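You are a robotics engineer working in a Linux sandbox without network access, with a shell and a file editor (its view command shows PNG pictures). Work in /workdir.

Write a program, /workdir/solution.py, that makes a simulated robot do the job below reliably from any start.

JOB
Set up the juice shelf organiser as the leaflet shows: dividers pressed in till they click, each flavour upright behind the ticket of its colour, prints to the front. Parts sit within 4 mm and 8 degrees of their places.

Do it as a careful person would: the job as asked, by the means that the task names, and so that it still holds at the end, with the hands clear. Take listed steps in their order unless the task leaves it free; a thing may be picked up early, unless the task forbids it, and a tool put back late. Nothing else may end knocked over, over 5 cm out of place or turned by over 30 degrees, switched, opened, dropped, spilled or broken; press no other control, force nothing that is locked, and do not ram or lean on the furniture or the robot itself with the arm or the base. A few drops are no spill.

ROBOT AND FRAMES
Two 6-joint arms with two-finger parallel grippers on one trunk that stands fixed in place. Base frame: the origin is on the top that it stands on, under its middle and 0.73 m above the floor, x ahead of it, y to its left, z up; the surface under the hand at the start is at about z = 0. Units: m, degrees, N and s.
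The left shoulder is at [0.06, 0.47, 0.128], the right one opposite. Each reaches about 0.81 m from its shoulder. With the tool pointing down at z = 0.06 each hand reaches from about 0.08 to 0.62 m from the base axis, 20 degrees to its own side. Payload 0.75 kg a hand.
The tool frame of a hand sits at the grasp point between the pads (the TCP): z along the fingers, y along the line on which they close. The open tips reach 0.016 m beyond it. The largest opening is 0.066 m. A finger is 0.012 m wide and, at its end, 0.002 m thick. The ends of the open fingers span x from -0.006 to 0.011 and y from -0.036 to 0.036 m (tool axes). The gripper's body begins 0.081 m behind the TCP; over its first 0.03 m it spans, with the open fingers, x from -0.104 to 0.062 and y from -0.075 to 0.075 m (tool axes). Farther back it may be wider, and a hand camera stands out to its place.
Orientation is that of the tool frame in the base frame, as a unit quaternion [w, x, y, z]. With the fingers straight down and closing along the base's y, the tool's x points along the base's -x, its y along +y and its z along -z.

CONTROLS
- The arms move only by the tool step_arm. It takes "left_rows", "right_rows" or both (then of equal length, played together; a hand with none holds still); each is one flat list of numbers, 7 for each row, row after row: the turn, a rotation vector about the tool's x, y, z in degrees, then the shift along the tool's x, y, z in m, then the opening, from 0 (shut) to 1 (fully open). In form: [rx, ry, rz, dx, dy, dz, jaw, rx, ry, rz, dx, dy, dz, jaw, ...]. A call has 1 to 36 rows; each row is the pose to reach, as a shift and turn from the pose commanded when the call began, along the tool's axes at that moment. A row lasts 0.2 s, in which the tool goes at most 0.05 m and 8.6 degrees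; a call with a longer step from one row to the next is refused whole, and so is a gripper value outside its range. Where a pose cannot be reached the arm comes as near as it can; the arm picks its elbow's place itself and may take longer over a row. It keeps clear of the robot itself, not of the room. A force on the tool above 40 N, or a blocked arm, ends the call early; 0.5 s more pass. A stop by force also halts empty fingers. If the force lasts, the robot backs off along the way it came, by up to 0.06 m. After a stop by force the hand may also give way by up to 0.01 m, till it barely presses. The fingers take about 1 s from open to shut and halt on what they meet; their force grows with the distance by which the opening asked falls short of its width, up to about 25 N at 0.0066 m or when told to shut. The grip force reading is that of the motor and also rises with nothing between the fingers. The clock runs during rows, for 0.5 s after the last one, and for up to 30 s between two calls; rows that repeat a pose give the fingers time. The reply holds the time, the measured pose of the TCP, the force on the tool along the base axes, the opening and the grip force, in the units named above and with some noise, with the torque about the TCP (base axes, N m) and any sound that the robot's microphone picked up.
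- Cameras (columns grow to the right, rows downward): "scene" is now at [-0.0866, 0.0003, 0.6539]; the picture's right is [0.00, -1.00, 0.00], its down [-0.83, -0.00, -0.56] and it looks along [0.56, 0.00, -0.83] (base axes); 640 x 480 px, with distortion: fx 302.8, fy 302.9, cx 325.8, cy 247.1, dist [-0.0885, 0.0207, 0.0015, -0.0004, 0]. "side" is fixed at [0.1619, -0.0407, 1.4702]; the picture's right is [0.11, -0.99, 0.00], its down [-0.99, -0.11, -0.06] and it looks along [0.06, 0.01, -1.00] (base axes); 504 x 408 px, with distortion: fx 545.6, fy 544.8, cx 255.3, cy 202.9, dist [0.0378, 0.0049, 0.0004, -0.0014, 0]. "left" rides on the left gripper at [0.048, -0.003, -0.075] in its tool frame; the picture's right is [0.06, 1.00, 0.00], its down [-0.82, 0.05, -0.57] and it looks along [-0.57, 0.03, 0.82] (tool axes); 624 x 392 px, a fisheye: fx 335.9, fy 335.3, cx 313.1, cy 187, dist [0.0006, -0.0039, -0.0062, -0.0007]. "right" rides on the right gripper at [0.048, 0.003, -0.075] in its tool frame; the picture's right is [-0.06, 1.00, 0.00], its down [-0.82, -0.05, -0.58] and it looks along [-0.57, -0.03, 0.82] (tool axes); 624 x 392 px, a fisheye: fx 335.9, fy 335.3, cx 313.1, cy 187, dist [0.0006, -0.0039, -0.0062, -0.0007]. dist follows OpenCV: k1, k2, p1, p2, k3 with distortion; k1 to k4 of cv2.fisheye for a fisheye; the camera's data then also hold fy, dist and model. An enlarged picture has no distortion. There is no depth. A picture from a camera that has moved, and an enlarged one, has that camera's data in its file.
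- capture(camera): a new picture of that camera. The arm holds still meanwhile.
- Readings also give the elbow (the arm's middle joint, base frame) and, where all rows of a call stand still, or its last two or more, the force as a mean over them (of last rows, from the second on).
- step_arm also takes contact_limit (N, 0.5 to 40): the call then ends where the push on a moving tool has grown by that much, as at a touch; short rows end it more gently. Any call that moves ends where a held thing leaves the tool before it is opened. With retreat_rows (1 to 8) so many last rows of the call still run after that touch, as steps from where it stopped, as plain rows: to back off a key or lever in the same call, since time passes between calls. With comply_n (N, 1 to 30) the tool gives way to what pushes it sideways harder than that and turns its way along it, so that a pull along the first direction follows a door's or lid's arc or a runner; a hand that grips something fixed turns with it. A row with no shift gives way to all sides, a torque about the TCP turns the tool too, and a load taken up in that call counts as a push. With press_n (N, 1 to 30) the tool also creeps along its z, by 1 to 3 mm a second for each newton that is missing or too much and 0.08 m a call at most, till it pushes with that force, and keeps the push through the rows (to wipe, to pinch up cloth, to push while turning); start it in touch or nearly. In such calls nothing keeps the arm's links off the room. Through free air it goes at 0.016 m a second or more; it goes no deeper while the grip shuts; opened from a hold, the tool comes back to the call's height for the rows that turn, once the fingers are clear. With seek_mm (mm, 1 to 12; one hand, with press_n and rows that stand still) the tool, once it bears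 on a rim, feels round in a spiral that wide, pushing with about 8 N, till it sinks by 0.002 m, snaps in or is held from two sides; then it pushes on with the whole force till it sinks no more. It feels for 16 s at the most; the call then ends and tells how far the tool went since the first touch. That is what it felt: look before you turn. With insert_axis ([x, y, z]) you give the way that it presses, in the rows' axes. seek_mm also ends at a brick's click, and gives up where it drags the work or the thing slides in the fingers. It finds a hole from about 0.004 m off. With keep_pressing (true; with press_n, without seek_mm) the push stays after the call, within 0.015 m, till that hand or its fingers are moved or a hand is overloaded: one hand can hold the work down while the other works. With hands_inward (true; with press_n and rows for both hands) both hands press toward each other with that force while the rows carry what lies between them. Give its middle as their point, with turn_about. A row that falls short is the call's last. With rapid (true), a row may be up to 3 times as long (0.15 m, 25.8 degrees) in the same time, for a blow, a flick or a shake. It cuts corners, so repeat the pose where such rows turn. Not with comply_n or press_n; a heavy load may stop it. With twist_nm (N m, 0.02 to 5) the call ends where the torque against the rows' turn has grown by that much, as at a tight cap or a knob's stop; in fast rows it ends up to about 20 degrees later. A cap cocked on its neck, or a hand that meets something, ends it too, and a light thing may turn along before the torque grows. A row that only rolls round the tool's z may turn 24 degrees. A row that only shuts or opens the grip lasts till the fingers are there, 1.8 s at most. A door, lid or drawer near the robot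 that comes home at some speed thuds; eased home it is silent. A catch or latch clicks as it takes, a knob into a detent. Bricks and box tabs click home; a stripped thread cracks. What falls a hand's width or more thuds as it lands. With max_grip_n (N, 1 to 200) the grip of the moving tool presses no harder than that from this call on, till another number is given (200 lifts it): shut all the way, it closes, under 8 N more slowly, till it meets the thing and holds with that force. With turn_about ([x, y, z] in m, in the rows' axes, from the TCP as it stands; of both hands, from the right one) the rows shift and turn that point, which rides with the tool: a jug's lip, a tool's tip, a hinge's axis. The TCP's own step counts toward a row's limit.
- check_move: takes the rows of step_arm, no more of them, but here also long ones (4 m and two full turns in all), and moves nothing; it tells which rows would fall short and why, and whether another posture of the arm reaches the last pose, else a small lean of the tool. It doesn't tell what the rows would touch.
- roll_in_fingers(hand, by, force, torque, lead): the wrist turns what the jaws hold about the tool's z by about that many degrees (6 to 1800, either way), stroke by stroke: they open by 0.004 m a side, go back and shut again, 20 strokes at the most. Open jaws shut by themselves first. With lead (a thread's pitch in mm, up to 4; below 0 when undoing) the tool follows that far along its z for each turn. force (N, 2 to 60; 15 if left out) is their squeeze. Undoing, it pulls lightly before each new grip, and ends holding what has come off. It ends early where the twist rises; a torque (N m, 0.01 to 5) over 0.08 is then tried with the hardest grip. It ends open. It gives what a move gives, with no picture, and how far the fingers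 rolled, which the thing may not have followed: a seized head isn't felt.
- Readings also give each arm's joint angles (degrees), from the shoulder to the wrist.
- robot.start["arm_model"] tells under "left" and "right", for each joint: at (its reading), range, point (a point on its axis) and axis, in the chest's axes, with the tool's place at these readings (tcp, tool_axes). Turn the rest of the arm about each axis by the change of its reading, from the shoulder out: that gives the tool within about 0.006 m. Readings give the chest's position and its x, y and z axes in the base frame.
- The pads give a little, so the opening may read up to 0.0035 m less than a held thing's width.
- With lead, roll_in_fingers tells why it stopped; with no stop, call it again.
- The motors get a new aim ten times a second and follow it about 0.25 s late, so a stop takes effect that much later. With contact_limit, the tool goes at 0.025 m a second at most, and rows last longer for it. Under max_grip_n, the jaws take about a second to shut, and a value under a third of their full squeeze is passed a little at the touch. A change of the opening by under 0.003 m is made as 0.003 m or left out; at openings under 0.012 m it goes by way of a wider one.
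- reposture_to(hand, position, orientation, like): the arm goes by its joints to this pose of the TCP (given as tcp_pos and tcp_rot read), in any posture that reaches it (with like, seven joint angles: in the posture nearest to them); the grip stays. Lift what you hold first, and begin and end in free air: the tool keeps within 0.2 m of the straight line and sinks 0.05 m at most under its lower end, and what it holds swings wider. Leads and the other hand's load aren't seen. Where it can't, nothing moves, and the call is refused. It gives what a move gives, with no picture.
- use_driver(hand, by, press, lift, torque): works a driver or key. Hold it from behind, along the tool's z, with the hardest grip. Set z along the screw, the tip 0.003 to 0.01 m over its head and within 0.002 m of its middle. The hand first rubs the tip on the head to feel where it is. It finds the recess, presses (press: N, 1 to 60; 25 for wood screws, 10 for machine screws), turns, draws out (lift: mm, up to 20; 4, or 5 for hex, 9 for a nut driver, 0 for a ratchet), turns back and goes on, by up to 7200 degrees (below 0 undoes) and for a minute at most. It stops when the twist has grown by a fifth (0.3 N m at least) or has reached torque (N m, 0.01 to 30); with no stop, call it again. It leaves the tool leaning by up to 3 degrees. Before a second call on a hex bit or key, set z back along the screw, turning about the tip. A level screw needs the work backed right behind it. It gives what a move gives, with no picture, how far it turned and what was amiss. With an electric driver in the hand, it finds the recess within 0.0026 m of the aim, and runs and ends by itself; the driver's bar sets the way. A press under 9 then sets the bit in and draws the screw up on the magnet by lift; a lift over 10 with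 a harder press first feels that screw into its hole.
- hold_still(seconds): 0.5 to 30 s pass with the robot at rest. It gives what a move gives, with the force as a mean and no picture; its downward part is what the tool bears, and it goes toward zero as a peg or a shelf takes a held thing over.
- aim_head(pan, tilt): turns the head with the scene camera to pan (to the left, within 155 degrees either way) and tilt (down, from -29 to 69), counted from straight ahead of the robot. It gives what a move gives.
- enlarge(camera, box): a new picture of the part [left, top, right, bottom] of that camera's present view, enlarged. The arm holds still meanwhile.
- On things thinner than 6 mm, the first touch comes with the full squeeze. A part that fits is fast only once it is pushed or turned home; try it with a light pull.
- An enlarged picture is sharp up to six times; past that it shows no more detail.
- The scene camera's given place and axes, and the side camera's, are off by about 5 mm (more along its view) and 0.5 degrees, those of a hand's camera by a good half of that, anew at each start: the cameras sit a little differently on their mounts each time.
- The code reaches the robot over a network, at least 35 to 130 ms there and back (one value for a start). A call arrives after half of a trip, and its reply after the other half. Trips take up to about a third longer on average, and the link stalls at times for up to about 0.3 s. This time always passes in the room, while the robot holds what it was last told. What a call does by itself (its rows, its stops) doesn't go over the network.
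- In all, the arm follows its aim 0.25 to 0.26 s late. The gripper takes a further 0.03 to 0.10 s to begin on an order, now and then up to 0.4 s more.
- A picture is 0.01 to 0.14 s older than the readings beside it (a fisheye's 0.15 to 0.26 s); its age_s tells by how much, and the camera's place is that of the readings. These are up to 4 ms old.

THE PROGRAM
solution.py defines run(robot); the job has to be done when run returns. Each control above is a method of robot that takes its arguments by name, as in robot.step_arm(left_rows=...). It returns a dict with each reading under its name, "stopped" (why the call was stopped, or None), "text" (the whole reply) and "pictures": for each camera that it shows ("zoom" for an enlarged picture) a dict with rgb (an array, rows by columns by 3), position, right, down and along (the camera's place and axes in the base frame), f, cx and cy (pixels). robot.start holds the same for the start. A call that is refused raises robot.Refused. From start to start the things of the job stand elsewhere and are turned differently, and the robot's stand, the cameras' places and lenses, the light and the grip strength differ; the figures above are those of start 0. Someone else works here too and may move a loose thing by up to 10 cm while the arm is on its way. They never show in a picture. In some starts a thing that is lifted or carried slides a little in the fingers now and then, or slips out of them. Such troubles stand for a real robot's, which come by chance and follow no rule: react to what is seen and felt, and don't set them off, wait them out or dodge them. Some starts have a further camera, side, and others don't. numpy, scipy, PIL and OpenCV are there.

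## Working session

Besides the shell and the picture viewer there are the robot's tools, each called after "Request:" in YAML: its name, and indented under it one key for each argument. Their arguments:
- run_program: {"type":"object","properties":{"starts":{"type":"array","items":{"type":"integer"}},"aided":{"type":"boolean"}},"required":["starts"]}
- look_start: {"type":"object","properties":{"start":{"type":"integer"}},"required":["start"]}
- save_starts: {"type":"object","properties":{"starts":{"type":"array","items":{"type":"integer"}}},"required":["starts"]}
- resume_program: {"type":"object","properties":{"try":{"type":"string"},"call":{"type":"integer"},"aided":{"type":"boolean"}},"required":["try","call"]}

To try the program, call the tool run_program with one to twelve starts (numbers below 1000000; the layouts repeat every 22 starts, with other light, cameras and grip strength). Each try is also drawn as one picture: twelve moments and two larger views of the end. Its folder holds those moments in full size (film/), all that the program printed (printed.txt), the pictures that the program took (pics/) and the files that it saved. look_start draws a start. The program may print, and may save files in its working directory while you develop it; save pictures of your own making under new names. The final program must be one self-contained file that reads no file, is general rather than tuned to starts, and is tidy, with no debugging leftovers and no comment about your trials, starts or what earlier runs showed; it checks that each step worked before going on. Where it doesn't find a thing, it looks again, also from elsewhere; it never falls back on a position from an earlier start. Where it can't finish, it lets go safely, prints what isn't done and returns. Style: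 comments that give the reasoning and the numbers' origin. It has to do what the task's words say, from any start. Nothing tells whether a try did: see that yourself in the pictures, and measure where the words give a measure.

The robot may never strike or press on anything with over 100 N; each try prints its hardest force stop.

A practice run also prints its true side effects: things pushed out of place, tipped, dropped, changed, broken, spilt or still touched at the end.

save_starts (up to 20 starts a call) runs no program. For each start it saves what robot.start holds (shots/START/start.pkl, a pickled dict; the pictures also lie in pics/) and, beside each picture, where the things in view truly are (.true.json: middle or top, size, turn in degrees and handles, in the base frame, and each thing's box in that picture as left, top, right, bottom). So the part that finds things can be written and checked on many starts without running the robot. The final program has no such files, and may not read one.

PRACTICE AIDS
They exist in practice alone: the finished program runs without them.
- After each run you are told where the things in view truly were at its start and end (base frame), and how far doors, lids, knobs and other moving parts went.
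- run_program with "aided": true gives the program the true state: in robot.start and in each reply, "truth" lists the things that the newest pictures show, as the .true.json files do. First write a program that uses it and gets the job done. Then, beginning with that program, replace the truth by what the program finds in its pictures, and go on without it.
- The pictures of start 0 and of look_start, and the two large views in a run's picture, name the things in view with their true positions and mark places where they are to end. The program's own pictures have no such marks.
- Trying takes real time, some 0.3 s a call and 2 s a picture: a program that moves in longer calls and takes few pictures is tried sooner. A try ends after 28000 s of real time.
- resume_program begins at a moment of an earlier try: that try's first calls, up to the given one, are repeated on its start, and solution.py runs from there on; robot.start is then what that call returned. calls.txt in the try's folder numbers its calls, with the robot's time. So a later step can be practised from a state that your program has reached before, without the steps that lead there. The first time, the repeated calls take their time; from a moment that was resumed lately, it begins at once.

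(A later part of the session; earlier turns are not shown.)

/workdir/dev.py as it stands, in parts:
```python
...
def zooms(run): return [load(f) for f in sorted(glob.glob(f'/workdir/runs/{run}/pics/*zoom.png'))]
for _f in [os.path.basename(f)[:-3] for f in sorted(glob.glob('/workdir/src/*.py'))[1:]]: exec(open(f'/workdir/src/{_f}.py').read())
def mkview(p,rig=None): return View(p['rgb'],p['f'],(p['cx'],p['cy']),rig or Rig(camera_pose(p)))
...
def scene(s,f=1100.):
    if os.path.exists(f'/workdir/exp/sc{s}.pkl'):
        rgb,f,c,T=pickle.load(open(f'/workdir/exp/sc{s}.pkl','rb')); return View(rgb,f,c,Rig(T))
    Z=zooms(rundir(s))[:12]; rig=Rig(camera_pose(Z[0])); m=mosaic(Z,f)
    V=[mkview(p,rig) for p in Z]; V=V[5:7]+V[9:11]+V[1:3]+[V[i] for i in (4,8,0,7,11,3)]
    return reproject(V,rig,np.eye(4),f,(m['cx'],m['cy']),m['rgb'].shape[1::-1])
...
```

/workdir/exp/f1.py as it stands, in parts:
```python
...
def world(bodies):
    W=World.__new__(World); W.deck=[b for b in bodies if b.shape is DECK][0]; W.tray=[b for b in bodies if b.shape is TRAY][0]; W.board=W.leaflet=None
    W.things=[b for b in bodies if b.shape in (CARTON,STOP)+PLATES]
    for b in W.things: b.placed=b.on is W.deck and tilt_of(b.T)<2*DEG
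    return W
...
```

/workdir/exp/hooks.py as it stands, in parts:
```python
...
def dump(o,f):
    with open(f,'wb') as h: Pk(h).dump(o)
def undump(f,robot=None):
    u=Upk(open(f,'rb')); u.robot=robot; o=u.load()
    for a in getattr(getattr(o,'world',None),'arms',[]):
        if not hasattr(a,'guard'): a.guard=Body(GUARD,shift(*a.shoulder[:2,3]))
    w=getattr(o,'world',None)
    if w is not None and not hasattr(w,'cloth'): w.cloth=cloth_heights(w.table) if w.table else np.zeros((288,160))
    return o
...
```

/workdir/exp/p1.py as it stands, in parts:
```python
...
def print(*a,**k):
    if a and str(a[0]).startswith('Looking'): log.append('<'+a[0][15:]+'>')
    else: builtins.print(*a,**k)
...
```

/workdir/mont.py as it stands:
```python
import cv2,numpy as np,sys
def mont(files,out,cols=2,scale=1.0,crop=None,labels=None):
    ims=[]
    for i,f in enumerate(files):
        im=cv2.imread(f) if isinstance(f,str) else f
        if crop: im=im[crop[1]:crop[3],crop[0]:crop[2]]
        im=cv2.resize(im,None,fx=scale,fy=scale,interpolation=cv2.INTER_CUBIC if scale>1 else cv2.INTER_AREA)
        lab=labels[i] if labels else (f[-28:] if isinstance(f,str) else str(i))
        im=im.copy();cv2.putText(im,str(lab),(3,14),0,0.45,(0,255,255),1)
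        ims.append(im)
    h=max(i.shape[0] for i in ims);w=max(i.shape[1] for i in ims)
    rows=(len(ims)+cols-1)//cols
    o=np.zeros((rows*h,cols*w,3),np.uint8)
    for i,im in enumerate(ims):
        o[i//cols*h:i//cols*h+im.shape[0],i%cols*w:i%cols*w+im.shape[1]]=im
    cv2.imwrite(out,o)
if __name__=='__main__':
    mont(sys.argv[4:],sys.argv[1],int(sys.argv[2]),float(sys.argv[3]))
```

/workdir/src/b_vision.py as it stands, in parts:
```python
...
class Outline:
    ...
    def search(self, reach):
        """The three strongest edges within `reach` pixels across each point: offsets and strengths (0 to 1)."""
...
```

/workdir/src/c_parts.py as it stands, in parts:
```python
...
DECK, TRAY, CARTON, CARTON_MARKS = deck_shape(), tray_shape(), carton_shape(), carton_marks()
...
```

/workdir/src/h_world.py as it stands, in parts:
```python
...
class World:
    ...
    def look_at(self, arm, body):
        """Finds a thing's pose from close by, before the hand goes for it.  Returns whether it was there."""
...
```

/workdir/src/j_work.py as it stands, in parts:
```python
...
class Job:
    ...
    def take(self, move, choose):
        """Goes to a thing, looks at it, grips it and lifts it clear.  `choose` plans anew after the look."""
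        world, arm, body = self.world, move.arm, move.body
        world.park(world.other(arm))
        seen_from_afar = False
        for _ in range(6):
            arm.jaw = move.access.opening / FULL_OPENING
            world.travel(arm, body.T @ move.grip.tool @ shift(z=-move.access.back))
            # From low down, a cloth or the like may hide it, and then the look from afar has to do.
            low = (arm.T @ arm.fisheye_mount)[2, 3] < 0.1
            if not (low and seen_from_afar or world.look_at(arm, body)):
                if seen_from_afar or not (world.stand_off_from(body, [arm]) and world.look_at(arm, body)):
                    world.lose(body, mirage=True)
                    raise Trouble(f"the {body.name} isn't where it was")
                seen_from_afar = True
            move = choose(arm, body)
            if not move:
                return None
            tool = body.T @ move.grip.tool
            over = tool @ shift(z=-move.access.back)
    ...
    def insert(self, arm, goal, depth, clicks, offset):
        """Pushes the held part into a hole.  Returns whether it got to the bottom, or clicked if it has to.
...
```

```bash
cd /workdir && python3 - <<'E'
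import cv2,numpy as np
ims=[cv2.resize(cv2.imread(f'/workdir/runs/039_start50/dbg/{n}0.jpg'),(480,480),interpolation=cv2.INTER_AREA) for n in ('0500_hand','0597_at','0600_at','0605_at')]
cv2.imwrite('/workdir/v/a.jpg',np.vstack([np.hstack(ims[:2]),np.hstack(ims[2:])]))
E
awk '$1>=484 && $1<=502 || $1>=675 && $1<=692' runs/039_start50/log.txt | cut -c1-170; grep -h "in_hand.*carton" runs/03[4-9]*/log.txt | awk '{for(i=1;i<NF;i++) if($i=="share") print $(i+1)}' | sort -n | head -14 | tr '\n' ' '
```

```text
485 1118 -- snap
487 1124  look_at guava carton [-1.0 -1.8 0.5 0.1 -0.1 -0.1] share 0.78
488 1124 grip right guava carton [428.9 -220.4 27.9] at [0.0 0.0 64.0] w 46 lean 50 open 64
496 1143  gripped 43.9 [0.1 0.8 0.1 0.0 -0.0 -0.0]
500 1154  in_hand guava carton [0.0 0.0 0.0 0.0 0.0 0.0] share 0.07 views 1 open 43.9 [83.5 -359.4 90.9] TRUE [84.3 -355.9 90.0] yaw -8 tilt 1
502 1158  in_hand guava carton [0.0 0.0 0.0 0.0 0.0 0.0] share 0.09 views 1 open 43.9 [84.1 -356.7 94.7] TRUE [84.6 -352.9 94.0] yaw -7 tilt 1
675 1513  look_at litchi carton [0.0 -0.5 -2.8 -0.6 0.9 -2.1] share 0.62
678 1524  look_at litchi carton [0.0 0.0 0.0 0.0 0.0 0.0] share -0.02
680 1529  look_at litchi carton [-0.0 1.6 0.0 0.6 -1.3 1.8] share 0.84
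683 1540  look_at litchi carton [0.5 -1.4 0.2 -0.6 0.9 -0.9] share 0.65
684 1540 grip right litchi carton [365.3 -487.2 25.9] at [0.0 0.0 64.0] w 37 lean 26 open 55
690 1554  gripped 36.0 [-0.4 -0.1 -1.1 0.0 0.1 -0.2]
-0.22 -0.20 -0.17 -0.14 0.07 0.09 0.18 0.19 0.19 0.19 0.27 0.33 0.34 0.36 
```

View /workdir/v/a.jpg

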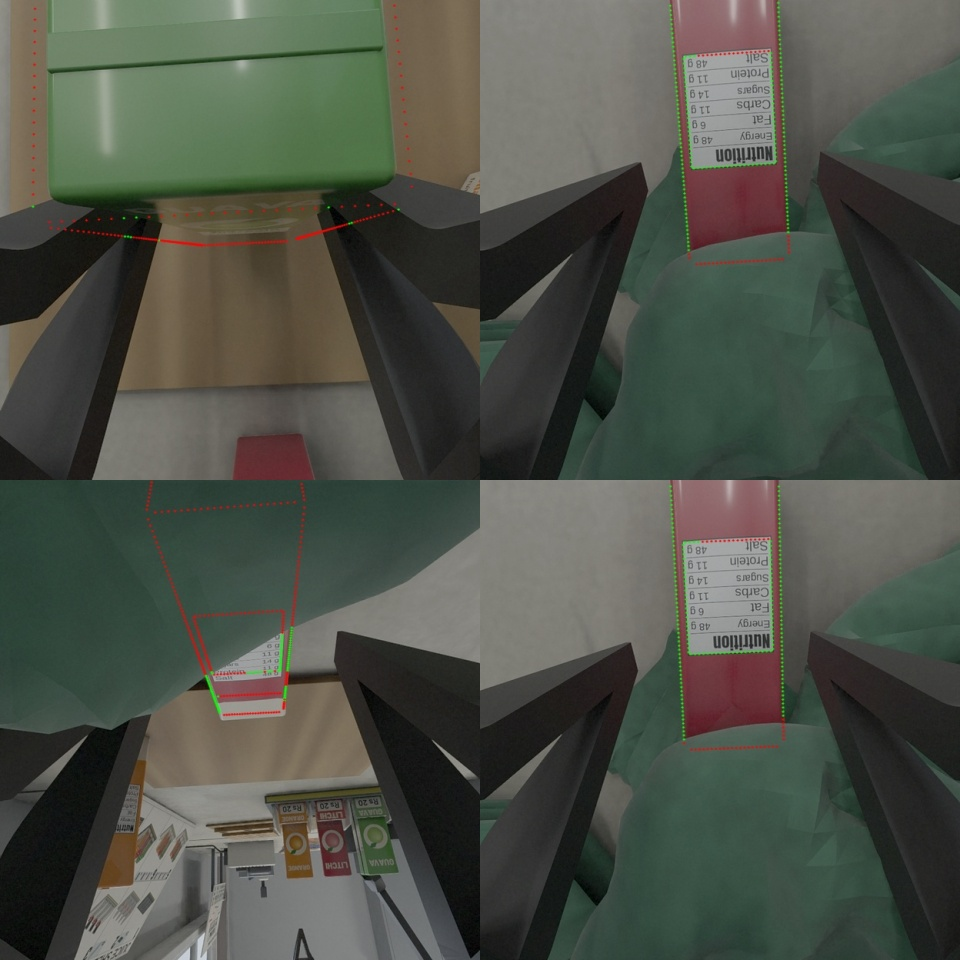

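```bash
cd /workdir && python3 - <<'E'
import sys; sys.path.insert(0,'/workdir/exp'); from ed import *
sub('j_work','''            # From low down, a cloth or the like may hide it, and then the look from afar has to do.
            low = (arm.T @ arm.fisheye_mount)[2, 3] < 0.1
            if not (low and seen_from_afar or world.look_at(arm, body)):
''','''            # From close by, a fold of cloth may hide a carton, and then the look from afar has to do.
            if not (world.look_at(arm, body) or seen_from_afar and body.shape is CARTON):
''')
E
mkdir -p exp/snap; cat > exp/s21.py <<'E'
from dev import *
J=undump('runs/039_start60/snap/298.pkl',None)
class Proxy: pass
J=undump('runs/039_start60/snap/298.pkl',Proxy())
s=next(s for s in J.seats if s.name=='litchi ticket'); s.part.placed=False; s.part=None
dump(J,'exp/snap/298.pkl')
E
./py exp/s21.py && ./mk 900 exp/snap/298.pkl "orange ticket"
```

```text
(no output)
```

Request:
resume_program:
  try: "039_start60"
  call: 298
  aided: true

```text
start 60: the program ran to its end; ended at 731 s after 24 calls; force stops 0; side effects: none; picture: runs/040_start60/film.png
truly, at the start (base frame, m): lane deck middle [0.286, 0.014, 0.008], turned 88.0 degrees; back stop middle [0.322, 0.358, 0.044], turned 70.0 degrees; back stop middle [0.336, 0.208, 0.036], turned -134.0 degrees; back stop middle [0.47, 0.208, 0.036], turned 164.0 degrees; guava shelf ticket middle [0.25, 0.326, 0.031], turned -96.0 degrees; litchi shelf ticket middle [0.266, 0.475, 0.031], turned -96.0 degrees; orange shelf ticket middle [0.258, 0.4, 0.031], turned -96.0 degrees; guava drink carton middle [0.168, -0.145, 0.06], turned -175.0 degrees; litchi drink carton middle [0.268, -0.234, 0.068], turned -30.0 degrees;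 orange drink carton middle [0.143, -0.333, 0.024], turned 41.0 degrees; guava drink carton middle [0.547, -0.497, 0.021], turned 5.0 degrees; litchi drink carton middle [0.494, -0.165, 0.068], turned -117.0 degrees; orange drink carton middle [0.481, -0.312, 0.068], turned 61.0 degrees; lane divider middle [0.438, 0.487, 0.034], turned -96.0 degrees; lane divider middle [0.434, 0.451, 0.034], turned -96.0 degrees; lane divider middle [0.43, 0.415, 0.034], turned -96.0 degrees
truly, at the end (base frame, m): lane deck middle [0.228, 0.001, 0.008], turned 166.0 degrees; back stop middle [0.283, -0.049, 0.042], turned 166.0 degrees; back stop middle [0.156, -0.017, 0.042], turned 166.0 degrees; back stop middle [0.219, -0.033, 0.042], turned 166.0 degrees; guava shelf ticket middle [0.308, 0.049, 0.027], turned 166.0 degrees; litchi shelf ticket middle [0.244, 0.065, 0.027], turned 166.0 degrees; orange shelf ticket middle [0.257, 0.4, 0.031], turned -96.0 degrees; guava drink carton middle [0.168, -0.145, 0.06], turned -175.0 degrees; litchi drink carton middle [0.268, -0.234, 0.068], turned -30.0 degrees; orange drink carton middle [0.143, -0.333, 0.024], turned 41.0 degrees; guava drink carton middle [0.547, -0.497, 0.021], turned 5.0 degrees; litchi drink carton middle [0.494, -0.165, 0.068], turned -117.0 degrees; orange drink carton middle [0.481, -0.312, 0.068], turned 61.0 degrees; lane divider middle [0.132, 0.025, 0.03], turned 166.0 degrees; lane divider middle [0.196, 0.009, 0.03], turned 166.0 degrees; lane divider middle [0.26, -0.007, 0.03], turned 166.0 degrees
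ork
    if len(self.to_do()) < fewest:
           ~~~~~~~~~~^^
  File "solution.py", line 3151, in <lambda>
    f=getattr(cls,name); setattr(cls,name,lambda *a,**k:g(f,*a,**k))
                                                        ~^^^^^^^^^^
  File "solution.py", line 3235, in _
    if time.time()-T0>LIMIT or STOP_AT and f(J)[0].name==STOP_AT: raise SystemError('dev limit')
                                                                  ^^^^^^^^^^^^^^^^^^^^^^^^^^^^^^
SystemError: dev limit

calls 322 robot 731 s wall 69 s mem 168 MB
```

```bash
cd /workdir; cp -r src src_bak_040; cat src/a_math.py; cat > exp/unused.py <<'E'
import ast,glob,re,collections
src=''.join(open(f).read() for f in sorted(glob.glob('/workdir/src/*.py'))); t=ast.parse(src)
loads=collections.Counter(); defs=[]
for n in ast.walk(t):
    if isinstance(n,ast.Name): (loads.update([n.id]) if isinstance(n.ctx,ast.Load) else 0)
    if isinstance(n,ast.Attribute): (loads.update([n.attr]) if isinstance(n.ctx,ast.Load) else defs.append((n.attr,n.lineno)))
    if isinstance(n,(ast.FunctionDef,ast.ClassDef)): defs.append((n.name,n.lineno))
    if isinstance(n,(ast.Import,ast.ImportFrom)): defs+=[((a.asname or a.name).split('.')[0],n.lineno) for a in n.names]
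for n in t.body:
    if isinstance(n,ast.Assign): defs+=[(x.id,n.lineno) for y in n.targets for x in ast.walk(y) if isinstance(x,ast.Name)]
print('unused',[d for d in defs if not loads[d[0]] and not d[0].startswith('__')])
for f in ast.walk(t):
    if isinstance(f,ast.FunctionDef):
        L={n.id for n in ast.walk(f) if isinstance(n,ast.Name) and isinstance(n.ctx,ast.Load)}
        S={n.id for n in ast.walk(f) if isinstance(n,ast.Name) and isinstance(n.ctx,ast.Store)}|{a.arg for a in f.args.args}
        u=[s for s in S-L if s not in('_','self')]
        if u: print(f.name,u)
for i,l in enumerate(src.splitlines(),1):
    c=l[l.index('#'):] if '#' in l else l if '"""' in l or not re.search(r'[=(\[]',l) else ''
    if re.search(r'\b(starts|trials?|runs?|tested|earlier|previous|debug|practice|layout|simulat\w*|tried)\b',c): print(i,l.strip()[:170])
print('longest',max(map(len,src.splitlines())),sum(len(l)>130 for l in src.splitlines()))
E
python3 exp/unused.py
```

```text
import collections
import copy
import contextlib
import functools
import itertools
import math
import re

import cv2
import numpy as np
from scipy.optimize import least_squares
from scipy.sparse.csgraph import dijkstra
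from scipy.spatial import ConvexHull
from scipy.spatial.transform import Rotation

# ------------------------------------------------------------------ poses
# A pose is a 4 x 4 matrix.  Lengths are metres and angles radians, unless a name says otherwise.

MM = 1e-3
DEG = math.pi / 180
EX, EY, EZ = np.eye(3)


def unit(v):
    v = np.asarray(v, float)
    return v / np.maximum(np.linalg.norm(v, axis=-1, keepdims=True), 1e-12)


def rot(vector):
    return cv2.Rodrigues(np.asarray(vector, float))[0]


def rotvec(R):
    return Rotation.from_matrix(R[:3, :3]).as_rotvec()


def pose(R=None, p=(0, 0, 0)):
    T = np.eye(4)
    if R is not None:
        T[:3, :3] = R
    T[:3, 3] = p
    return T


def shift(x=0.0, y=0.0, z=0.0):
    return pose(None, (x, y, z))


def turn(axis, angle):
    return pose(rot(np.asarray(axis, float) * angle))


def flat_pose(x, y, z, yaw):
    return pose(rot(EZ * yaw), (x, y, z))


def inv(T):
    return pose(T[:3, :3].T, -T[:3, :3].T @ T[:3, 3])


def apply(T, points):
    return np.asarray(points, float) @ T[:3, :3].T + T[:3, 3]


def nudge(T, d):
    """T shifted by d[:3] and turned about its own origin by d[3:], both in the outer axes."""
    return pose(rot(d[3:]) @ T[:3, :3], T[:3, 3] + d[:3])


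def between(A, B):
    """The nudge that takes A to B."""
    return np.r_[B[:3, 3] - A[:3, 3], rotvec(B[:3, :3] @ A[:3, :3].T)]


def apart(A, B):
    """Distance and angle between two poses."""
    d = between(A, B)
    return np.linalg.norm(d[:3]), np.linalg.norm(d[3:])


def level_part(T):
    return flat_pose(T[0, 3], T[1, 3], 0, yaw_of(T))


def yaw_of(T):
    return math.atan2(T[1, 0], T[0, 0])


def tilt_of(T):
    return math.acos(min(1.0, max(-1.0, T[2, 2])))


def wrap(angle):
    return (angle + math.pi) % (2 * math.pi) - math.pi


unused [('run', 3079), ('triangles', 109)]
268 """Square roots of the colours, which even out dim and bright starts, smoothed by `blur` pixels."""
473 k = 3  # the search runs on a picture this many times smaller
1137 told by what is new in the head's view since an earlier one.  `before` is that picture and its small_things.
1177 for T in starts:
1221 # The print looks much the same upside down and 5 mm lower, so each way round is tried at its best height.
1285 """The convex pieces of some bodies, laid out so that many pairs can be tested at once."""
1694 over and over, and its legs are tried as they come up."""
1706 # The more legs have been tried, the less is hoped of the others.
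2002 # Many edges run alike, so that a far match has to be a much better one.
2300 # A thing that has swung in the pads may seem to run into the fingers.
longest 146 6
```

```bash
cd /workdir && cat src/f_arm.py
```

```text
# ------------------------------------------------------------------ the arms
# Joint angles are counted as the right arm reads them: waist, shoulder, elbow, forearm roll, wrist bend, tool roll.

UPPER, FORE, HAND = np.array([0.06, 0, 0.3]), 0.3, 0.2  # link lengths, from robot.start["arm_model"]
FULL_OPENING = 66 * MM
PADS = np.array([3.5, 0, 13]) * MM  # where the fingertips bear, in the tool's frame
# The joints' ranges less a few degrees.  The elbow and the wrist stay bent, since they are singular when straight.
LOW, HIGH = np.radians([(-170, -98, 22, -168, 12, -171), (170, 66, 168, 168, 120, 171)])


class Trouble(Exception):
    """A step didn't work out; the table has to be looked at again."""


def links(q):
    """The poses of the upper arm, the forearm, the wrist and the tool, from the shoulder."""
    waist = turn(EZ, q[0])
    upper = waist @ turn(EY, q[1])
    fore = upper @ pose(rot(EY * q[2]), UPPER)
    wrist = fore @ pose(rot(EZ * q[3]), FORE * EZ) @ pose(rot(EY * q[4])) @ shift(z=HAND)
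    return upper, fore, wrist, wrist @ turn(EZ, q[5])


def joints_for(T):
    """The joint angles that put the tool at a pose, or at each of an array of poses, from the shoulder.
    Out of reach, the elbow comes out straight."""
    x, y, z = (T[..., k, 3] - HAND * T[..., k, 2] for k in range(3))
    upper, slant = math.hypot(*UPPER), math.atan2(UPPER[0], UPPER[2])
    bend = np.arccos(np.clip((x * x + y * y + z * z - upper ** 2 - FORE ** 2) / (2 * upper * FORE), -1, 1))
    waist = np.arctan2(y, x)
    pitch = np.arctan2(np.hypot(x, y), z) - np.arctan2(FORE * np.sin(bend), upper + FORE * np.cos(bend)) + bend
    cw, sw, cp, sp = (f(a)[..., None] for a in (waist, pitch) for f in (np.cos, np.sin))
    # The rows of the tool's orientation in the forearm's frame.
    outward = cw * T[..., 0, :3] + sw * T[..., 1, :3]
    u, v, w = cp * outward - sp * T[..., 2, :3], cw * T[..., 1, :3] - sw * T[..., 0, :3], sp * outward + cp * T[..., 2, :3]
    return np.stack([waist, pitch - bend - slant, bend + slant, np.arctan2(v[..., 2], u[..., 2]),
                     np.arccos(np.clip(w[..., 2], -1, 1)), np.arctan2(w[..., 1], -w[..., 0])], -1)


def loads(q, payload=0.0):
    """The moments of the links' weights on each joint, in kg m."""
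    upper, fore, wrist, tool = links(q)
    elbow, centre = fore[:3, 3], apply(tool, -HAND * EZ)
    masses = ((elbow / 2, 0.8), ((elbow + centre) / 2, 0.8), (apply(tool, (-0.02, 0, -0.11)), 0.9),
              (tool[:3, 3], payload))
    hinges = ((0 * EZ, EZ), (0 * EZ, upper[:3, 1]), (elbow, upper[:3, 1]), (centre, fore[:3, 2]),
              (centre, wrist[:3, 1]), (centre, tool[:3, 2]))
    out = np.zeros(6)
    for k, (point, axis) in enumerate(hinges):
        lever = sum(mass * (place - point) for place, mass in masses[min(max(k - 1, 0), 2):])
        out[k] = lever[0] * axis[1] - lever[1] * axis[0]
    return out


def filled_in(path, step):
    return np.vstack([np.linspace(a, b, 2 + int(np.abs(b - a).max() / step))[:-1] for a, b in zip(path, path[1:])] +
                     [path[-1]])


def paced(path, speed):
    """The joint angles for each row along a path, at up to `speed` m/s and easing in and out."""
    fine = filled_in(path, 4 * DEG)
    tools = [links(q)[3] for q in fine]
    # In rows of 0.2 s; turning is paced as if the tool swung a point 0.27 m away.
    along = np.r_[0, np.cumsum([max(d, 0.27 * a) / (0.2 * speed) + 1e-9 for d, a in map(apart, tools, tools[1:])])]
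    count = math.ceil(along[-1]) + 3
    pace = np.minimum(np.minimum(np.arange(1, count + 1) / 2, (np.arange(count, 0, -1) / 4) ** 1.5), 1)
    stops = along[-1] * np.cumsum(pace) / pace.sum()
    return np.array([np.interp(stops, along, column) for column in fine.T]).T


def hand_bodies(T, opening):
    fingers = [Body(FINGERS[side], T @ shift(y=side * opening / 2)) for side in (-1, 1)]
    return fingers + [Body(PALM, T, margin=3 * MM)]


class Arm:
    """One arm: where its tool truly is for given readings, and how to bring the readings to wanted values."""
    # How far the motors give under a moment (per kg m), and half of the dead band that friction makes.
    SAG = np.radians([0, 1.7, 0.85, 4, 4, 10])
    BAND = np.radians([0.12, 0.95, 0.4, 0.13, 0.2, 0.2])
    # Spreads of the unknowns: the joints' zeros, the shoulder's place and lean, the links' bending, the tool's seat.
    SPREAD = np.r_[[3 * DEG] * 6, 12 * MM, 12 * MM, 4 * MM, [0.3 * DEG] * 2, [0.8 * DEG] * 4, [MM] * 3, [0.3 * DEG] * 2]

    def __init__(self, robot, hand):
        self.robot, self.hand, self.side = robot, hand, 1 if hand == "left" else -1
        self.shoulder = shift(*np.add(robot.start["arm_model"][hand]["point"][1], robot.start["chest position"]))
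        self.guard = Body(GUARD, shift(*self.shoulder[:2, 3]))
        self.errors, self.sightings = np.zeros(len(self.SPREAD)), []
        self.local = np.eye(4)  # what the last picture showed the model to be off by
        self.camera_error = np.eye(4)
        self.jaw, self.clicked = 1.0, False
        self.held = self.grip = None
        self.way_out = []  # poses that lead back into free air
        self.lead = np.c_[np.zeros(6), self.BAND]  # for each joint: a steady offset, and the dead band
        self.doubt = np.array([np.diag([(0.3 * band) ** 2] * 2) for band in self.BAND])
        self.way = np.zeros(6)
        self.take(robot.start)
        self.aim, self.in_step = self.read, False
        self.fisheye = robot.start["pictures"][hand]
        self.fisheye_mount = inv(self.read) @ camera_pose(self.fisheye)

    def take(self, reply):
        self.reply = reply
        self.clicked |= any(line.startswith("heard") and ("snap" in line or "click" in line)
                            for line in reply["text"].splitlines())
        self.read = pose(Rotation.from_quat(np.roll(reply[self.hand + "_tcp_rot"], -1)).as_matrix(),
                         reply[self.hand + "_tcp_pos"])
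        self.q = joints_for(inv(self.shoulder) @ self.read)
        self.opening = reply[self.hand + "_gripper_width"]

    # -- the model

    def parts(self, errors=None):
        e = self.errors if errors is None else errors
        base = self.shoulder @ pose(rot((e[9], e[10], 0)), e[6:9])
        return base, e[:6], np.r_[0, e[11:15], 0], pose(rot((e[18], e[19], 0)), e[15:18])

    def modelled(self, q, errors=None):
        base, zeros, bending, seat = self.parts(errors)
        return base @ links(q + zeros + bending * loads(q))[3] @ seat

    def tool_at(self, q):
        return self.local @ self.modelled(q)

    @property
    def T(self):
        return self.tool_at(self.q)

    def joints(self, T):
        """The readings at which the tool is truly at T, or None if they are out of range."""
        base, zeros, bending, seat = self.parts()
        true = joints_for(inv(self.local @ base) @ T @ inv(seat))
        q = true - zeros - bending * loads(true - zeros)
        return q if (q >= LOW).all() and (q <= HIGH).all() and true[2] > LOW[2] - 3 * DEG else None

    def spare(self, poses):
        """For an array of the tool's poses, about how far the joints are from the ends of their ranges."""
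        base, zeros, _, _ = self.parts()
        true = joints_for(inv(base) @ poses)
        return np.minimum(np.minimum(true - zeros - LOW, HIGH - true + zeros).min(-1), true[..., 2] - LOW[2] + 3 * DEG)

    def learn(self, q, T, covariance):
        """Adds a sighting of the tool at T for the readings q, and fits the model to all sightings."""
        floor = np.diag([0.25 * MM] * 3 + [0.08 * DEG] * 3) ** 2  # what the model can't describe
        self.sightings.append((q, T, np.linalg.cholesky(np.linalg.inv(covariance + floor)).T))

        def misfit(x):
            return np.concatenate([x] + [W @ between(T, self.modelled(q, x * self.SPREAD)) for q, T, W in self.sightings])

        self.errors = least_squares(misfit, self.errors / self.SPREAD, loss="soft_l1", f_scale=2, max_nfev=12).x * self.SPREAD
        self.local = np.eye(4)

    def arm_bodies(self, q):
        base, zeros, _, _ = self.parts()
        return [Body(shape, base @ T, margin=8 * MM) for shape, T in zip((UPPER_ARM, FOREARM, WRIST), links(q + zeros))]

    def bodies(self):
        """All of the arm as it is now, with its pedestal and what it holds."""
        pedestal = Body(PEDESTAL, shift(*self.parts()[0][:2, 3]), margin=3 * MM)
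        load = [self.load.at(self.T @ self.load.T)] if self.held else []
        return [pedestal] + self.arm_bodies(self.q) + hand_bodies(self.T, self.opening) + load

    @property
    def load(self):
        """What it holds, in the tool's frame."""
        return self.held and self.held.at(inv(self.grip.tool))

    # -- moving

    def aim_for(self, q, way, push=0.0):
        """The pose to command so that the joints come to rest at q, having moved the given way (-1 to 1).
        A push (N) counts as a load that pulls up.  Merely aiming lower would shove outward with half of it."""
        payload = (0.2 if self.held and self.held.shape is CARTON else 0.0) - push / 9.81
        return self.shoulder @ links(q - self.SAG * loads(q, payload) + self.lead[:, 0] + self.lead[:, 1] * way)[3]

    def rows(self, aims):
        moves = [inv(self.aim) @ T for T in aims]
        return {self.hand + "_rows": [float(x) for D in moves for x in (*rotvec(D) / DEG, *D[:3, 3], self.jaw)]}

    def is_barred(self, T):
        """Asks whether the robot's guard keeps the tool from T, in which case that is taken to be wider."""
        answer = self.robot.check_move(**self.rows([self.aim_for(self.joints(T), 0)]))["text"]
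        barred = any(float(short) > 2 * MM for short in re.findall(r"robot's body; short by ([0-9.]+) m", answer))
        self.guard.margin += 5 * MM * barred
        return barred

    def play(self, aims, **options):
        """Commands the poses, one to a row, and returns why it was stopped, if it was."""
        steps = [self.aim]
        for T in aims:
            d = between(steps[-1], T)
            count = math.ceil(max(np.linalg.norm(d[:3]) / 0.048, np.linalg.norm(d[3:]) / (8.3 * DEG), 1))
            steps += [nudge(T, d * (k + 1 - count) / count) for k in range(count)]
        for first in range(1, len(steps), 36):
            self.take(self.robot.step_arm(**self.rows(steps[first:first + 36]), **options))
            self.aim = steps[first:first + 36][-1]
            if self.reply["stopped"]:
                # The robot has changed its commanded pose by an unknown amount; the readings are the best guess.
                self.way = np.zeros(6)
                self.aim, self.in_step = self.aim_for(self.q, self.way), False
                self.doubt[:, 0, 0] += self.BAND ** 2
                return self.reply["stopped"]
        return None

    def reposture(self, q):
        """Goes by the joints, which also makes the robot's commanded pose known again."""
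        self.lead[:, 0], self.way = 0, np.zeros(6)
        T = self.aim_for(q, self.way)
        like = np.insert(np.degrees(q) * [-self.side, 1, 1, -self.side, 1, -self.side], 2, 0)
        self.take(self.robot.reposture_to(hand=self.hand, position=T[:3, 3].tolist(), like=like.tolist(),
                                          orientation=np.roll(Rotation.from_matrix(T[:3, :3]).as_quat(), 1).tolist()))
        self.aim, self.in_step = T, not self.reply["stopped"]

    def follow(self, *legs, speed=0.18, free=True, push=None):
        """Moves along paths of joint angles.  Each joint is led by its dead band while it moves, and let go to the
        band's middle at the end, or it would creep on.  In free air the lead is learned from where it ends.
        With a push (N) the tool isn't let go, but ends bearing straight down that hard."""
        start, aims, last = self.q, [], self.q
        for q in [q for leg, first in zip(legs, [start] + [leg[-1] for leg in legs]) for q in paced([first, *leg], speed)]:
            self.way, last = np.clip(self.way + (q - last) / (0.03 * DEG), -1, 1), q
            aims.append(self.aim_for(q, self.way))
        way = self.way
        if push is None:
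            self.way = np.zeros(6)
            aims += aims[-1:] * 2 + [self.aim_for(last, self.way)]
        else:
            aims += [self.aim_for(last, way, push * share) for share in (0.25, 0.5, 0.75, 1, 1)]
        stopped = self.play(aims)
        if stopped:
            raise Trouble(stopped)
        for k in np.flatnonzero(np.abs(way) > 0.99) if free else ():
            self.doubt[k, 0, 0] += (self.BAND[k] * min(0.25, 0.06 + 0.5 * np.abs(last - start).max())) ** 2
            h = np.array([1, way[k]])
            gain = self.doubt[k] @ h / (h @ self.doubt[k] @ h + (0.02 * DEG + 0.04 * self.BAND[k]) ** 2)
            self.lead[k] += gain * np.clip(last[k] - self.q[k], -self.BAND[k], self.BAND[k])
            self.lead[k, 1] = np.clip(self.lead[k, 1], 0.3 * self.BAND[k], 1.8 * self.BAND[k])
            self.doubt[k] -= np.outer(gain, h @ self.doubt[k])

    def line(self, T, start=None):
        """The joint path of a straight move to T, or None if some of it is out of reach."""
        start = self.T if start is None else start
        d = between(start, T)
        count = 1 + int(max(np.linalg.norm(d[:3]) / 0.012, np.linalg.norm(d[3:]) / (6 * DEG)))
        path = [self.joints(nudge(start, d * (k + 1) / count)) for k in range(count)]
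        if any(q is None for q in path) or np.abs(np.diff(path, axis=0)).max(initial=0) > 40 * DEG:
            return None
        return path

    def go(self, *poses, **options):
        """Straight moves from pose to pose."""
        legs = [self.line(T, start) for start, T in zip((self.T,) + poses, poses)]
        if not all(legs):
            raise Trouble(f"the {self.hand} arm can't reach")
        self.follow(*legs, **options)

    def edge_to(self, T):
        """A straight move in among things.  Friction hides a touch from the force reading, so it goes by stages and
        ends if the tool stays behind when told twice.  The arm gives 1 mm to 1.4 N, so that builds up 30 N at most."""
        start, d = self.T, between(self.T, T)
        count = 1 + int(np.linalg.norm(d[:3]) / 0.014)
        for k in range(count):
            stage = nudge(start, d * (k + 1) / count)
            for _ in range(2):
                self.go(stage, speed=0.04)
                if between(self.T, stage)[:3] @ unit(d[:3]) < 6 * MM:
                    break
            else:
                raise Trouble(f"the {self.hand} hand has met something")

    def settle(self, T, within=MM):
        """Corrects the tool's place till the readings put it at T; height counts half.  Each move scatters by
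        about 0.6 mm, so there is no use in asking for less."""
        for _ in range(4):
            d, q = between(self.T, T), self.joints(T)
            if q is None or np.linalg.norm(d[:3] * [1, 1, 0.5]) < within and np.linalg.norm(d[3:]) < 0.5 * DEG:
                break
            self.follow([q], speed=0.05)

    def fingers(self, opening, newtons=200):
        self.jaw = float(np.clip(opening / FULL_OPENING, 0, 1))
        self.play([self.aim] * 2, max_grip_n=newtons)

    # -- its camera

    def picture(self, point=None, radius=0.0):
        """An enlarged picture around a point, or of the widest square.  Its rig is the tool, as the model has it."""
        height, width = self.fisheye["rgb"].shape[:2]
        middle, half = np.array([width, height]) / 2, height / 2
        if point is not None:
            c = apply(inv(self.T @ self.camera_error @ self.fisheye_mount), point)
            # In a fisheye, the distance from the middle of the picture is the angle from its axis.
            middle = (unit(c[:2]) * math.atan2(math.hypot(*c[:2]), c[2]) * self.fisheye["f"] +
                      [self.fisheye["cx"], self.fisheye["cy"]])
            half = np.clip(math.atan2(radius, np.linalg.norm(c)) * self.fisheye["f"], 60, half)
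        zoom = self.robot.enlarge(camera=self.hand, box=box_around(middle, half, half, width, height))["pictures"]["zoom"]
        # The joints creep, and the camera's place is a fresh reading of them.
        self.q = joints_for(inv(self.shoulder) @ camera_pose(zoom) @ inv(self.fisheye_mount))
        return View(zoom["rgb"], zoom["f"], (zoom["cx"], zoom["cy"]), Rig(self.modelled(self.q)),
                    self.camera_error @ self.fisheye_mount)


def box_around(middle, half_width, half_height, width, height):
    u, v = np.clip(middle, (half_width, half_height), (width - half_width, height - half_height))
    return [round(float(x)) for x in (u - half_width, v - half_height, u + half_width, v + half_height)]
```

```bash
cd /workdir && sed -n '116,400p' src/b_vision.py; sed -n 1,62p src/c_parts.py; grep -n "copy\.\|triangles" src/*.py exp/*.py dev.py | cut -c1-120 | head
```

```text
def hidden(points, eye, bodies, owner=None, pieces=None):
    """Which points lie behind a body, seen from the eye.  A point's own convex piece doesn't count;
    lines are drawn on the first piece."""
    out = np.zeros(len(points), bool)
    rays = unit(points - eye)
    for body in bodies:
        to = body.middle - eye
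        near = np.flatnonzero(~out & (to @ to - np.maximum(rays @ to, 0) ** 2 < body.shape.size ** 2))
        if not len(near):
            continue
        back = inv(body.T)
        p, e = apply(back, points[near]), apply(back, eye)
        for k, solid in enumerate(body.shape.solids):
            # Pieces are shrunk a little, so that an edge lying on one isn't hidden by it.
            at_p = solid.planes[:, :3] @ p.T + solid.planes[:, 3:] + 0.35 * MM
            rate = (solid.planes[:, :3] @ e + solid.planes[:, 3] + 0.35 * MM)[:, None] - at_p
            t = -at_p / np.where(np.abs(rate) < 1e-12, 1e-12, rate)
            enter = np.where(rate < -1e-12, t, 0).max(0).clip(0)
            hit = enter < np.where(rate >= -1e-12, t, 1).min(0).clip(None, 1)
            if body is owner:
                hit &= np.maximum(pieces[near], 0) != k
            out[near[hit]] = True
    return out


# ------------------------------------------------------------------ pictures


def camera_pose(picture):
    axes = np.array([picture["right"], picture["down"], picture["along"]], float).T
    u, _, vt = np.linalg.svd(axes)
    return pose(u @ vt, picture["position"])


class View:
    """A picture without distortion.  Its camera sits at `mount` on `rig`, which has a pose T.
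    `blockers` are the parts of the robot that may stand in the way."""

    def __init__(self, rgb, f, centre, rig, mount=None, blockers=()):
        self.rgb, self.f, self.centre = rgb, f, np.array(centre, float)
        self.rig, self.mount, self.blockers = rig, np.eye(4) if mount is None else mount, list(blockers)
        self.size = np.array(rgb.shape[1::-1])
        self.made = {}

    @property
    def T(self):
        return self.rig.T @ self.mount

    def on(self, rig):
        """The same picture, with its camera on another rig."""
        twin = copy.copy(self)
        twin.rig = rig
        return twin

    def level(self, blur):
        """Square roots of the colours, which even out dim and bright starts, smoothed by `blur` pixels."""
        if blur not in self.made:
            roots = np.sqrt(self.rgb.astype(np.float32) + 2)
            roots /= max(4.0, float(np.percentile(roots[::4, ::4], 80)))
            self.made[blur] = cv2.GaussianBlur(roots, (0, 0), blur)
        return self.made[blur]

    def project(self, points):
        c = apply(inv(self.T), points)
        return c[..., :2] / np.maximum(c[..., 2:], 1e-3) * self.f + self.centre

    def rays(self, uv):
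        uv = np.asarray(uv, float)
        return np.concatenate([(uv - self.centre) / self.f, np.ones(uv.shape[:-1] + (1,))], -1) @ self.T[:3, :3].T

    def on_level(self, uv, z):
        """Where the rays of pixels meet the height z."""
        rays, eye = self.rays(uv), self.T[:3, 3]
        return eye + rays * ((z - eye[2]) / rays[..., 2])[..., None]

    def shows(self, uv, border=3):
        return ((uv > border) & (uv < self.size - 1 - border)).all(-1)


def lookup(image, uv):
    """The image at sub-pixel places; uv has the shape (rows, columns, 2)."""
    uv = uv.astype(np.float32)
    return cv2.remap(image, uv[..., 0], uv[..., 1], cv2.INTER_LINEAR, borderMode=cv2.BORDER_REPLICATE)


# ------------------------------------------------------------------ fitting shapes to pictures


class Outline:
    """The edge points of one body that one view should show, about `gap` pixels apart."""

    def __init__(self, view, body, others, gap=5.0, most=500):
        self.view, self.body = view, body
        T, eye = body.T, view.T[:3, 3]
        scale = view.f / np.linalg.norm(body.middle - eye)
        stride = max(1, round(gap / (Shape.PITCH * scale)))
        s = body.shape.samples[::stride]
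        sight = unit(apply(inv(T), eye) - s[:, :3])
        front1, front2 = (s[:, 6:9] * sight).sum(1), (s[:, 9:12] * sight).sum(1)
        keep = (np.maximum(front1, front2) > 0.03) & (np.abs((s[:, 3:6] * sight).sum(1)) < 0.99)
        keep &= (s[:, 16] >= 0) | (front1 > 0.15)
        keep &= view.shows(view.project(apply(T, s[:, :3])), 4)
        s, sight, rim = s[keep], sight[keep], (np.minimum(front1, front2) <= 0.03)[keep]
        # A rounded edge is seen where the line of sight grazes it if it is a rim, else at its middle.
        across = unit(np.cross(s[:, 3:6], sight))
        across *= np.where((across * s[:, 12:15]).sum(1) < 0, -1, 1)[:, None]
        points = apply(T, s[:, :3] + s[:, 15:16] * np.where(rim[:, None], across, s[:, 12:15]))
        across = across @ T[:3, :3].T
        blockers = [b for b in others if b is not body] + view.blockers + [body]
        keep = np.flatnonzero(~hidden(points, eye, blockers, body, s[:, 16]) & (points[:, 2] > -3 * MM))
        spacing = Shape.PITCH * stride * max(1.0, len(keep) / most)
        keep = keep[np.linspace(0, len(keep) - 1, min(most, len(keep))).astype(int)]
        self.points, s, across = points[keep], s[keep], across[keep]
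        self.tangent, self.across = s[:, 3:6] @ T[:3, :3].T, across
        self.length = spacing * np.sqrt(1 - (s[:, 3:6] * sight[keep]).sum(1) ** 2)  # as seen, for each point
        self.drawn = s[:, 16] < 0
        beyond = self.points + 1.2 * MM * across + 0.2 * unit(self.points - eye)
        self.outer = rim[keep] & ~self.drawn & ~hidden(beyond, eye, [body])
        self.shade = np.where(self.drawn | self.outer, s[:, 17], 0)
        self.plain = self.drawn | self.outer | body.shape.crisp
        self.uv = view.project(self.points)
        along = unit(view.project(self.points + 0.2 * MM * self.tangent) - self.uv)
        self.normal = along[:, ::-1] * [1, -1]
        outward = view.project(self.points + 0.2 * MM * across) - self.uv
        self.normal *= np.where((self.normal * outward).sum(1) < 0, -1, 1)[:, None]

    def __len__(self):
        return len(self.points)

    def search(self, reach):
        """The three strongest edges within `reach` pixels across each point: offsets and strengths (0 to 1)."""
        step = 1.0 if reach <= 12 else 2.0
        offsets = np.arange(-math.ceil(reach / step) - 2, math.ceil(reach / step) + 3) * step
        line = self.uv[:, None] + offsets[None, :, None] * self.normal[:, None]
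        side = 2.0 * self.normal[:, None, ::-1] * [1, -1]
        image = self.view.level(0.8 * step)
        profile = sum(lookup(image, line + k * side) for k in (-1, 0, 1)) / 3
        slope = (profile[:, 2:] - profile[:, :-2]) / 2
        size = np.linalg.norm(slope, axis=2)
        size[slope.sum(2) * self.shade[:, None] > 0] *= 0.15  # the wrong side is the lighter one
        a, b, c = size[:, :-2], size[:, 1:-1], size[:, 2:]
        peaks = np.where((b >= a) & (b > c), b, 0)
        place = offsets[2:-2] + step * 0.5 * (a - c) / np.minimum(a - 2 * b + c, -1e-9) * (peaks > 0)
        best = np.argsort(-peaks / (1 + 0.5 * (offsets[2:-2] / reach) ** 2), axis=1)[:, :3]
        # Grain makes slopes of up to 0.008 a pixel; 0.04 is a plain edge.
        strength = np.clip((np.take_along_axis(peaks, best, 1) - 0.008) / 0.032, 0, 1)
        self.offsets, self.strength = np.take_along_axis(place, best, 1), np.sqrt(strength)

    def slopes(self, origin):
        """Pixels across the edge for each unit of a nudge of the points about `origin`."""
        T = self.view.T
        c = apply(inv(T), self.points)
        g = np.c_[self.normal, -(self.normal * c[:, :2]).sum(1) / c[:, 2]] * self.view.f / c[:, 2:]
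        g = g @ T[:3, :3].T
        return np.c_[g, np.cross(self.points - origin, g)]

    def met(self, within=1.3):
        """For each point, how well the picture has an edge there (0 to 1)."""
        self.search(3)
        return (self.strength * np.exp(-0.5 * (self.offsets / within) ** 2)).max(1)


def near_to(item, T, metres, radians):
    """A belief that the pose of a body or rig is near T: spreads along and about the base axes."""
    spread = np.r_[np.broadcast_to(metres, 3), np.broadcast_to(radians, 3)]
    T = T.copy()
    return [item], lambda P: between(T, P) / spread


def align(views, seen, others, free, beliefs, reaches=(12, 6, 3, 3), most=500):
    """Moves the bodies and rigs in `free` till the edges of the bodies in `seen` lie on those of the pictures.
    A belief is a list of free items and a function of their poses that gives errors in units of their spread.
    Returns the covariance of the nudges."""
    index = {id(item): slice(6 * k, 6 * k + 6) for k, item in enumerate(free)}
    count = 6 * len(free)
    H = np.eye(count)
    for reach in reaches:
        H0, g0 = np.eye(count), np.zeros(count)
        for items, errors in beliefs:
            poses = [item.T for item in items]
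            e = errors(*poses)
            J = np.zeros((len(e), count))
            for k, item in enumerate(items):
                if id(item) in index:
                    J[:, index[id(item)]] = np.array(
                        [errors(*poses[:k], nudge(item.T, d), *poses[k + 1:]) - e for d in 1e-4 * np.eye(6)]).T / 1e-4
            H0, g0 = H0 + J.T @ J, g0 - J.T @ e
        rows, offsets, strength = [np.zeros((0, count))], [np.zeros((0, 3))], [np.zeros((0, 3))]
        for view, body in itertools.product(views, seen):
            if id(view.rig) not in index and id(body) not in index:
                continue
            line = Outline(view, body, others, most=most)
            if len(line) < 4:
                continue
            line.search(reach)
            J = np.zeros((len(line), count))
            if id(body) in index:
                J[:, index[id(body)]] += line.slopes(body.T[:3, 3])
            if id(view.rig) in index:
                J[:, index[id(view.rig)]] -= line.slopes(view.rig.T[:3, 3])
            rows.append(J)
            offsets.append(line.offsets)
            # Creases inside a body are fainter than rims and drawn lines, and mislead a search from afar.
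            strength.append(line.strength * np.where(line.plain, 1.0, 0.4 * (reach < 6))[:, None])
        J, offsets, strength = np.vstack(rows), np.vstack(offsets), np.vstack(strength)
        d = np.zeros(count)
        for width in np.geomspace(0.6 * reach, max(0.7, 0.2 * reach), 6):
            miss = offsets - (J @ d)[:, None]
            weight = strength / (1 + (miss / width) ** 2) ** 2
            pick = weight.argmax(1)[:, None]
            w = np.take_along_axis(weight, pick, 1)[:, 0] / max(1.5, width) ** 2
            H = H0 + (J * w[:, None]).T @ J
            d = np.linalg.solve(H, g0 + J.T @ (w * np.take_along_axis(offsets, pick, 1)[:, 0]))
        for item in free:
            item.T = nudge(item.T, d[index[id(item)]])
    return np.linalg.inv(H)


def support(views, body, others, within=1.3):
    """The share of a body's rims and drawn lines that the pictures bear out, and how many points tell so."""
    met = []
    for view in views:
        line = Outline(view, body, others)
        if len(line):
            met.append(line.met(within)[line.plain])
    met = np.concatenate(met + [np.zeros(0)])
    return (float(met.mean()) if len(met) else 0.0), len(met)


def edge_maps(image, plain):
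    """How well each pixel is an edge across each of 12 directions: of any kind, and growing lighter that way.
    A slope of `plain` counts in full."""
    gx, gy = (cv2.Sobel(image, cv2.CV_32F, i, 1 - i, scale=1 / 8) for i in (1, 0))
    total = np.sqrt((gx * gx + gy * gy).sum(2)) + 1e-6
    maps = np.zeros((12, 2) + total.shape, np.float32)
    for k in range(6):
        g = gx * math.cos(k * math.pi / 6) + gy * math.sin(k * math.pi / 6)
        size = np.sqrt((g * g).sum(2))
        size, rising = np.minimum(size / plain, 1) * (size / total) ** 3, g.sum(2) > 0
        maps[k], maps[k + 6] = (size, size * rising), (size, size * ~rising)
    return maps


def edge_bins(outward, shade):
    n = outward * np.where(shade > 0, -1, 1)[:, None]
    return np.round(np.arctan2(n[:, 1], n[:, 0]) / (math.pi / 6)).astype(int) % 12


def slide(view, seen, others, reach, rolls=(0.0,), scales=(1.0,), count=1):
    """Coarse search: the best shifts, rolls and scalings of the bodies' outlines in the picture, within `reach`
    pixels.  Each comes as the pose that the camera would have, were it the camera that is off."""
    lines = [Outline(view, body, others, gap=8, most=250) for body in seen]
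    lines = [line for line in lines if len(line)]
    if not lines:
        return []
    clear = np.concatenate([line.plain for line in lines])
    uv, normal, points, shade = (np.concatenate([getattr(line, key) for line in lines])[clear]
                                 for key in ("uv", "normal", "points", "shade"))
    if len(uv) < 8:
        return []
    k = 3  # the search runs on a picture this many times smaller
    small = cv2.resize(view.level(1.6), None, fx=1 / k, fy=1 / k, interpolation=cv2.INTER_AREA)
    r = math.ceil(reach / k)
    maps = np.pad(edge_maps(small, 0.05), ((0, 0), (0, 0), (2 * r + 40,) * 2, (2 * r + 40,) * 2), constant_values=0.15)
    middle, found = uv.mean(0), []
    for roll, scale in itertools.product(rolls, scales):
        R = rot(EZ * roll)[:2, :2]
        moved = middle + scale * (uv - middle) @ R.T
        bins = edge_bins(normal @ R.T, shade)
        cells = np.clip(np.round((moved + 0.5) / k - 0.5).astype(int), -30, view.size // k + 30) + r + 40
        score = sum(maps[b, int(s != 0), y:y + 2 * r + 1, x:x + 2 * r + 1] for b, s, (x, y) in zip(bins, shade, cells))
        tops = np.argwhere(score == cv2.dilate(score, np.ones((5, 5))))
        for y, x in tops[np.argsort(-score[tuple(tops.T)])[:count]]:
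            found.append((score[y, x] / len(uv), roll, scale, k * np.array([x - r, y - r])))
    out = []
    T, target = view.T, points.mean(0)
    for score, roll, scale, offset in sorted(found, key=lambda f: -f[0]):
        if all(np.linalg.norm(offset - other) > 4 * k for _, other in out) and len(out) < count:
            was, now = unit(view.rays(middle)), unit(view.rays(middle + offset))
            R = rot(np.cross(now, was)) @ rot(-roll * now)
            eye = target + (T[:3, 3] - target) / scale
            out.append((pose(R @ T[:3, :3], eye), offset))
    return [T for T, _ in out]

# ------------------------------------------------------------------ the things of the job
# Sizes are in millimetres and were measured in enlarged pictures of the parts.  Every part has its origin in the
# middle of its underside, z up and its front towards -y, as it will stand in the deck.

LANES = (-66, 0, 66)
SLOTS = (-99, -33, 33, 99)
FLAVOURS = ("guava", "litchi", "orange")
HOLDER_SOCKETS = [(85, y, 9.5) for y in (-25, 45, 115)]
RACK_SLOTS = (3, -33, -69, -105)
BAR_SLOTS = (75, 0, -75)


def ring_lines(middle, u, v, sides):
    """A light disc, drawn on the face that looks along u x v."""
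    m, u, v = (np.array(a, float) * MM for a in (middle, u, v))
    rim = [math.cos(a) * u + math.sin(a) * v for a in np.linspace(0, 2 * math.pi, sides + 1)]
    return [(m + a, m + b, unit(np.cross(u, v)), unit(a + b), 1) for a, b in zip(rim, rim[1:])]


def deck_shape():
    lines = []
    for x in LANES:
        for side in (-14, 14):
            lines += frame_lines((x + side, 6, 16.2), (2, 0, 0), (0, 66, 0), 1)
        # The holes' dark walls begin under a chamfer of 1.6 mm.
        lines += frame_lines((x, -66, 14.4), (25.3, 0, 0), (0, 2.3, 0), -1)
        lines += frame_lines((x, 36, 14.4), (8.3, 0, 0), (0, 11.3, 0), -1)
    for x in SLOTS:
        lines += frame_lines((x, 0, 14.4), (2.3, 0, 0), (0, 70.3, 0), -1)
    return Shape([block(-112, 112, -80, 80, 0, 16)], lines, sockets=[(x, 36, 5.5) for x in LANES])


def tray_shape(stock=()):
    lines = [line for x, y, _ in HOLDER_SOCKETS for line in frame_lines((x, y, 20.1), (9.9, 0, 0), (0, 12.9, 0), -1)]
    return Shape([block(-130, 130, -150, 150, 0, 8), block(-109, 109, -116, -94, 8, 22),
                  block(-113.3, 11.3, -12.4, 142.6, 8, 22), block(68, 102, -45, 135, 8, 20), *stock],
                 lines, crisp=True, sockets=HOLDER_SOCKETS)


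def carton_shape(squeeze=(1, 1, 1)):
    """The body of a carton with its prints, scaled as a grip squeezes it."""
    lines, (w, d, _) = [], np.multiply(squeeze, (23, 18.5, 0))
    for s in (-1, 1):
        lines += ring_lines((0, d * s, 65), (-19 * squeeze[0] * s, 0, 0), (0, 0, 19), 16)
        lines += frame_lines((w * s, 0, 66), (0, 15 * squeeze[1] * s, 0), (0, 0, 19), 1)
        for a, b, n in (((2 - w, d, 25.5), (w - 2, d, 25.5), EY), ((w, 2 - d, 25.5), (w, d - 2, 25.5), EX)):
            lines.append((np.array(a) * [s, s, 1] * MM, np.array(b) * [s, s, 1] * MM, s * n, EZ, 1))
    return Shape([block(-w, w, -d, d, 0, 120, 1.8)], lines)


def carton_marks():
    """Points on a carton with their normals, and whether each has the flavour's colour (1) or is pale (0)."""
    rows = [(x, y, 120, 0, 0, 1, 1) for x, y in ((0, 0), (-13, 11), (13, -11), (0, 10), (0, -10))]
    for s in (-1, 1):
        wide = [(x, z, 1) for x in (-17, 0, 17) for z in (33, 92, 114)] + [(-19, 14, 0), (19, 14, 0), (0, 4, 0)]
        wide += [(16 * math.cos(a), 65 + 16 * math.sin(a), 0) for a in np.radians([0, 135, 180, 225, 270, 315])]
        rows += [(-s * x, 18.5 * s, z, 0, s, 0, own) for x, z, own in wide]
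        narrow = [(y, z, own) for y in (-10, 0, 10) for z, own in ((12, 0), (36, 1), (55, 0), (76, 0), (98, 1))]
        rows += [(23 * s, y, z, s, 0, 0, own) for y, z, own in narrow]
    return np.array(rows, float) * [MM, MM, MM, 1, 1, 1, 1]


src/b_vision.py:13:        self.triangles = [(self.core[s], e[:3]) for s, e in zip(hull.simplices, eq)]
src/b_vision.py:167:        twin = copy.copy(self)
```

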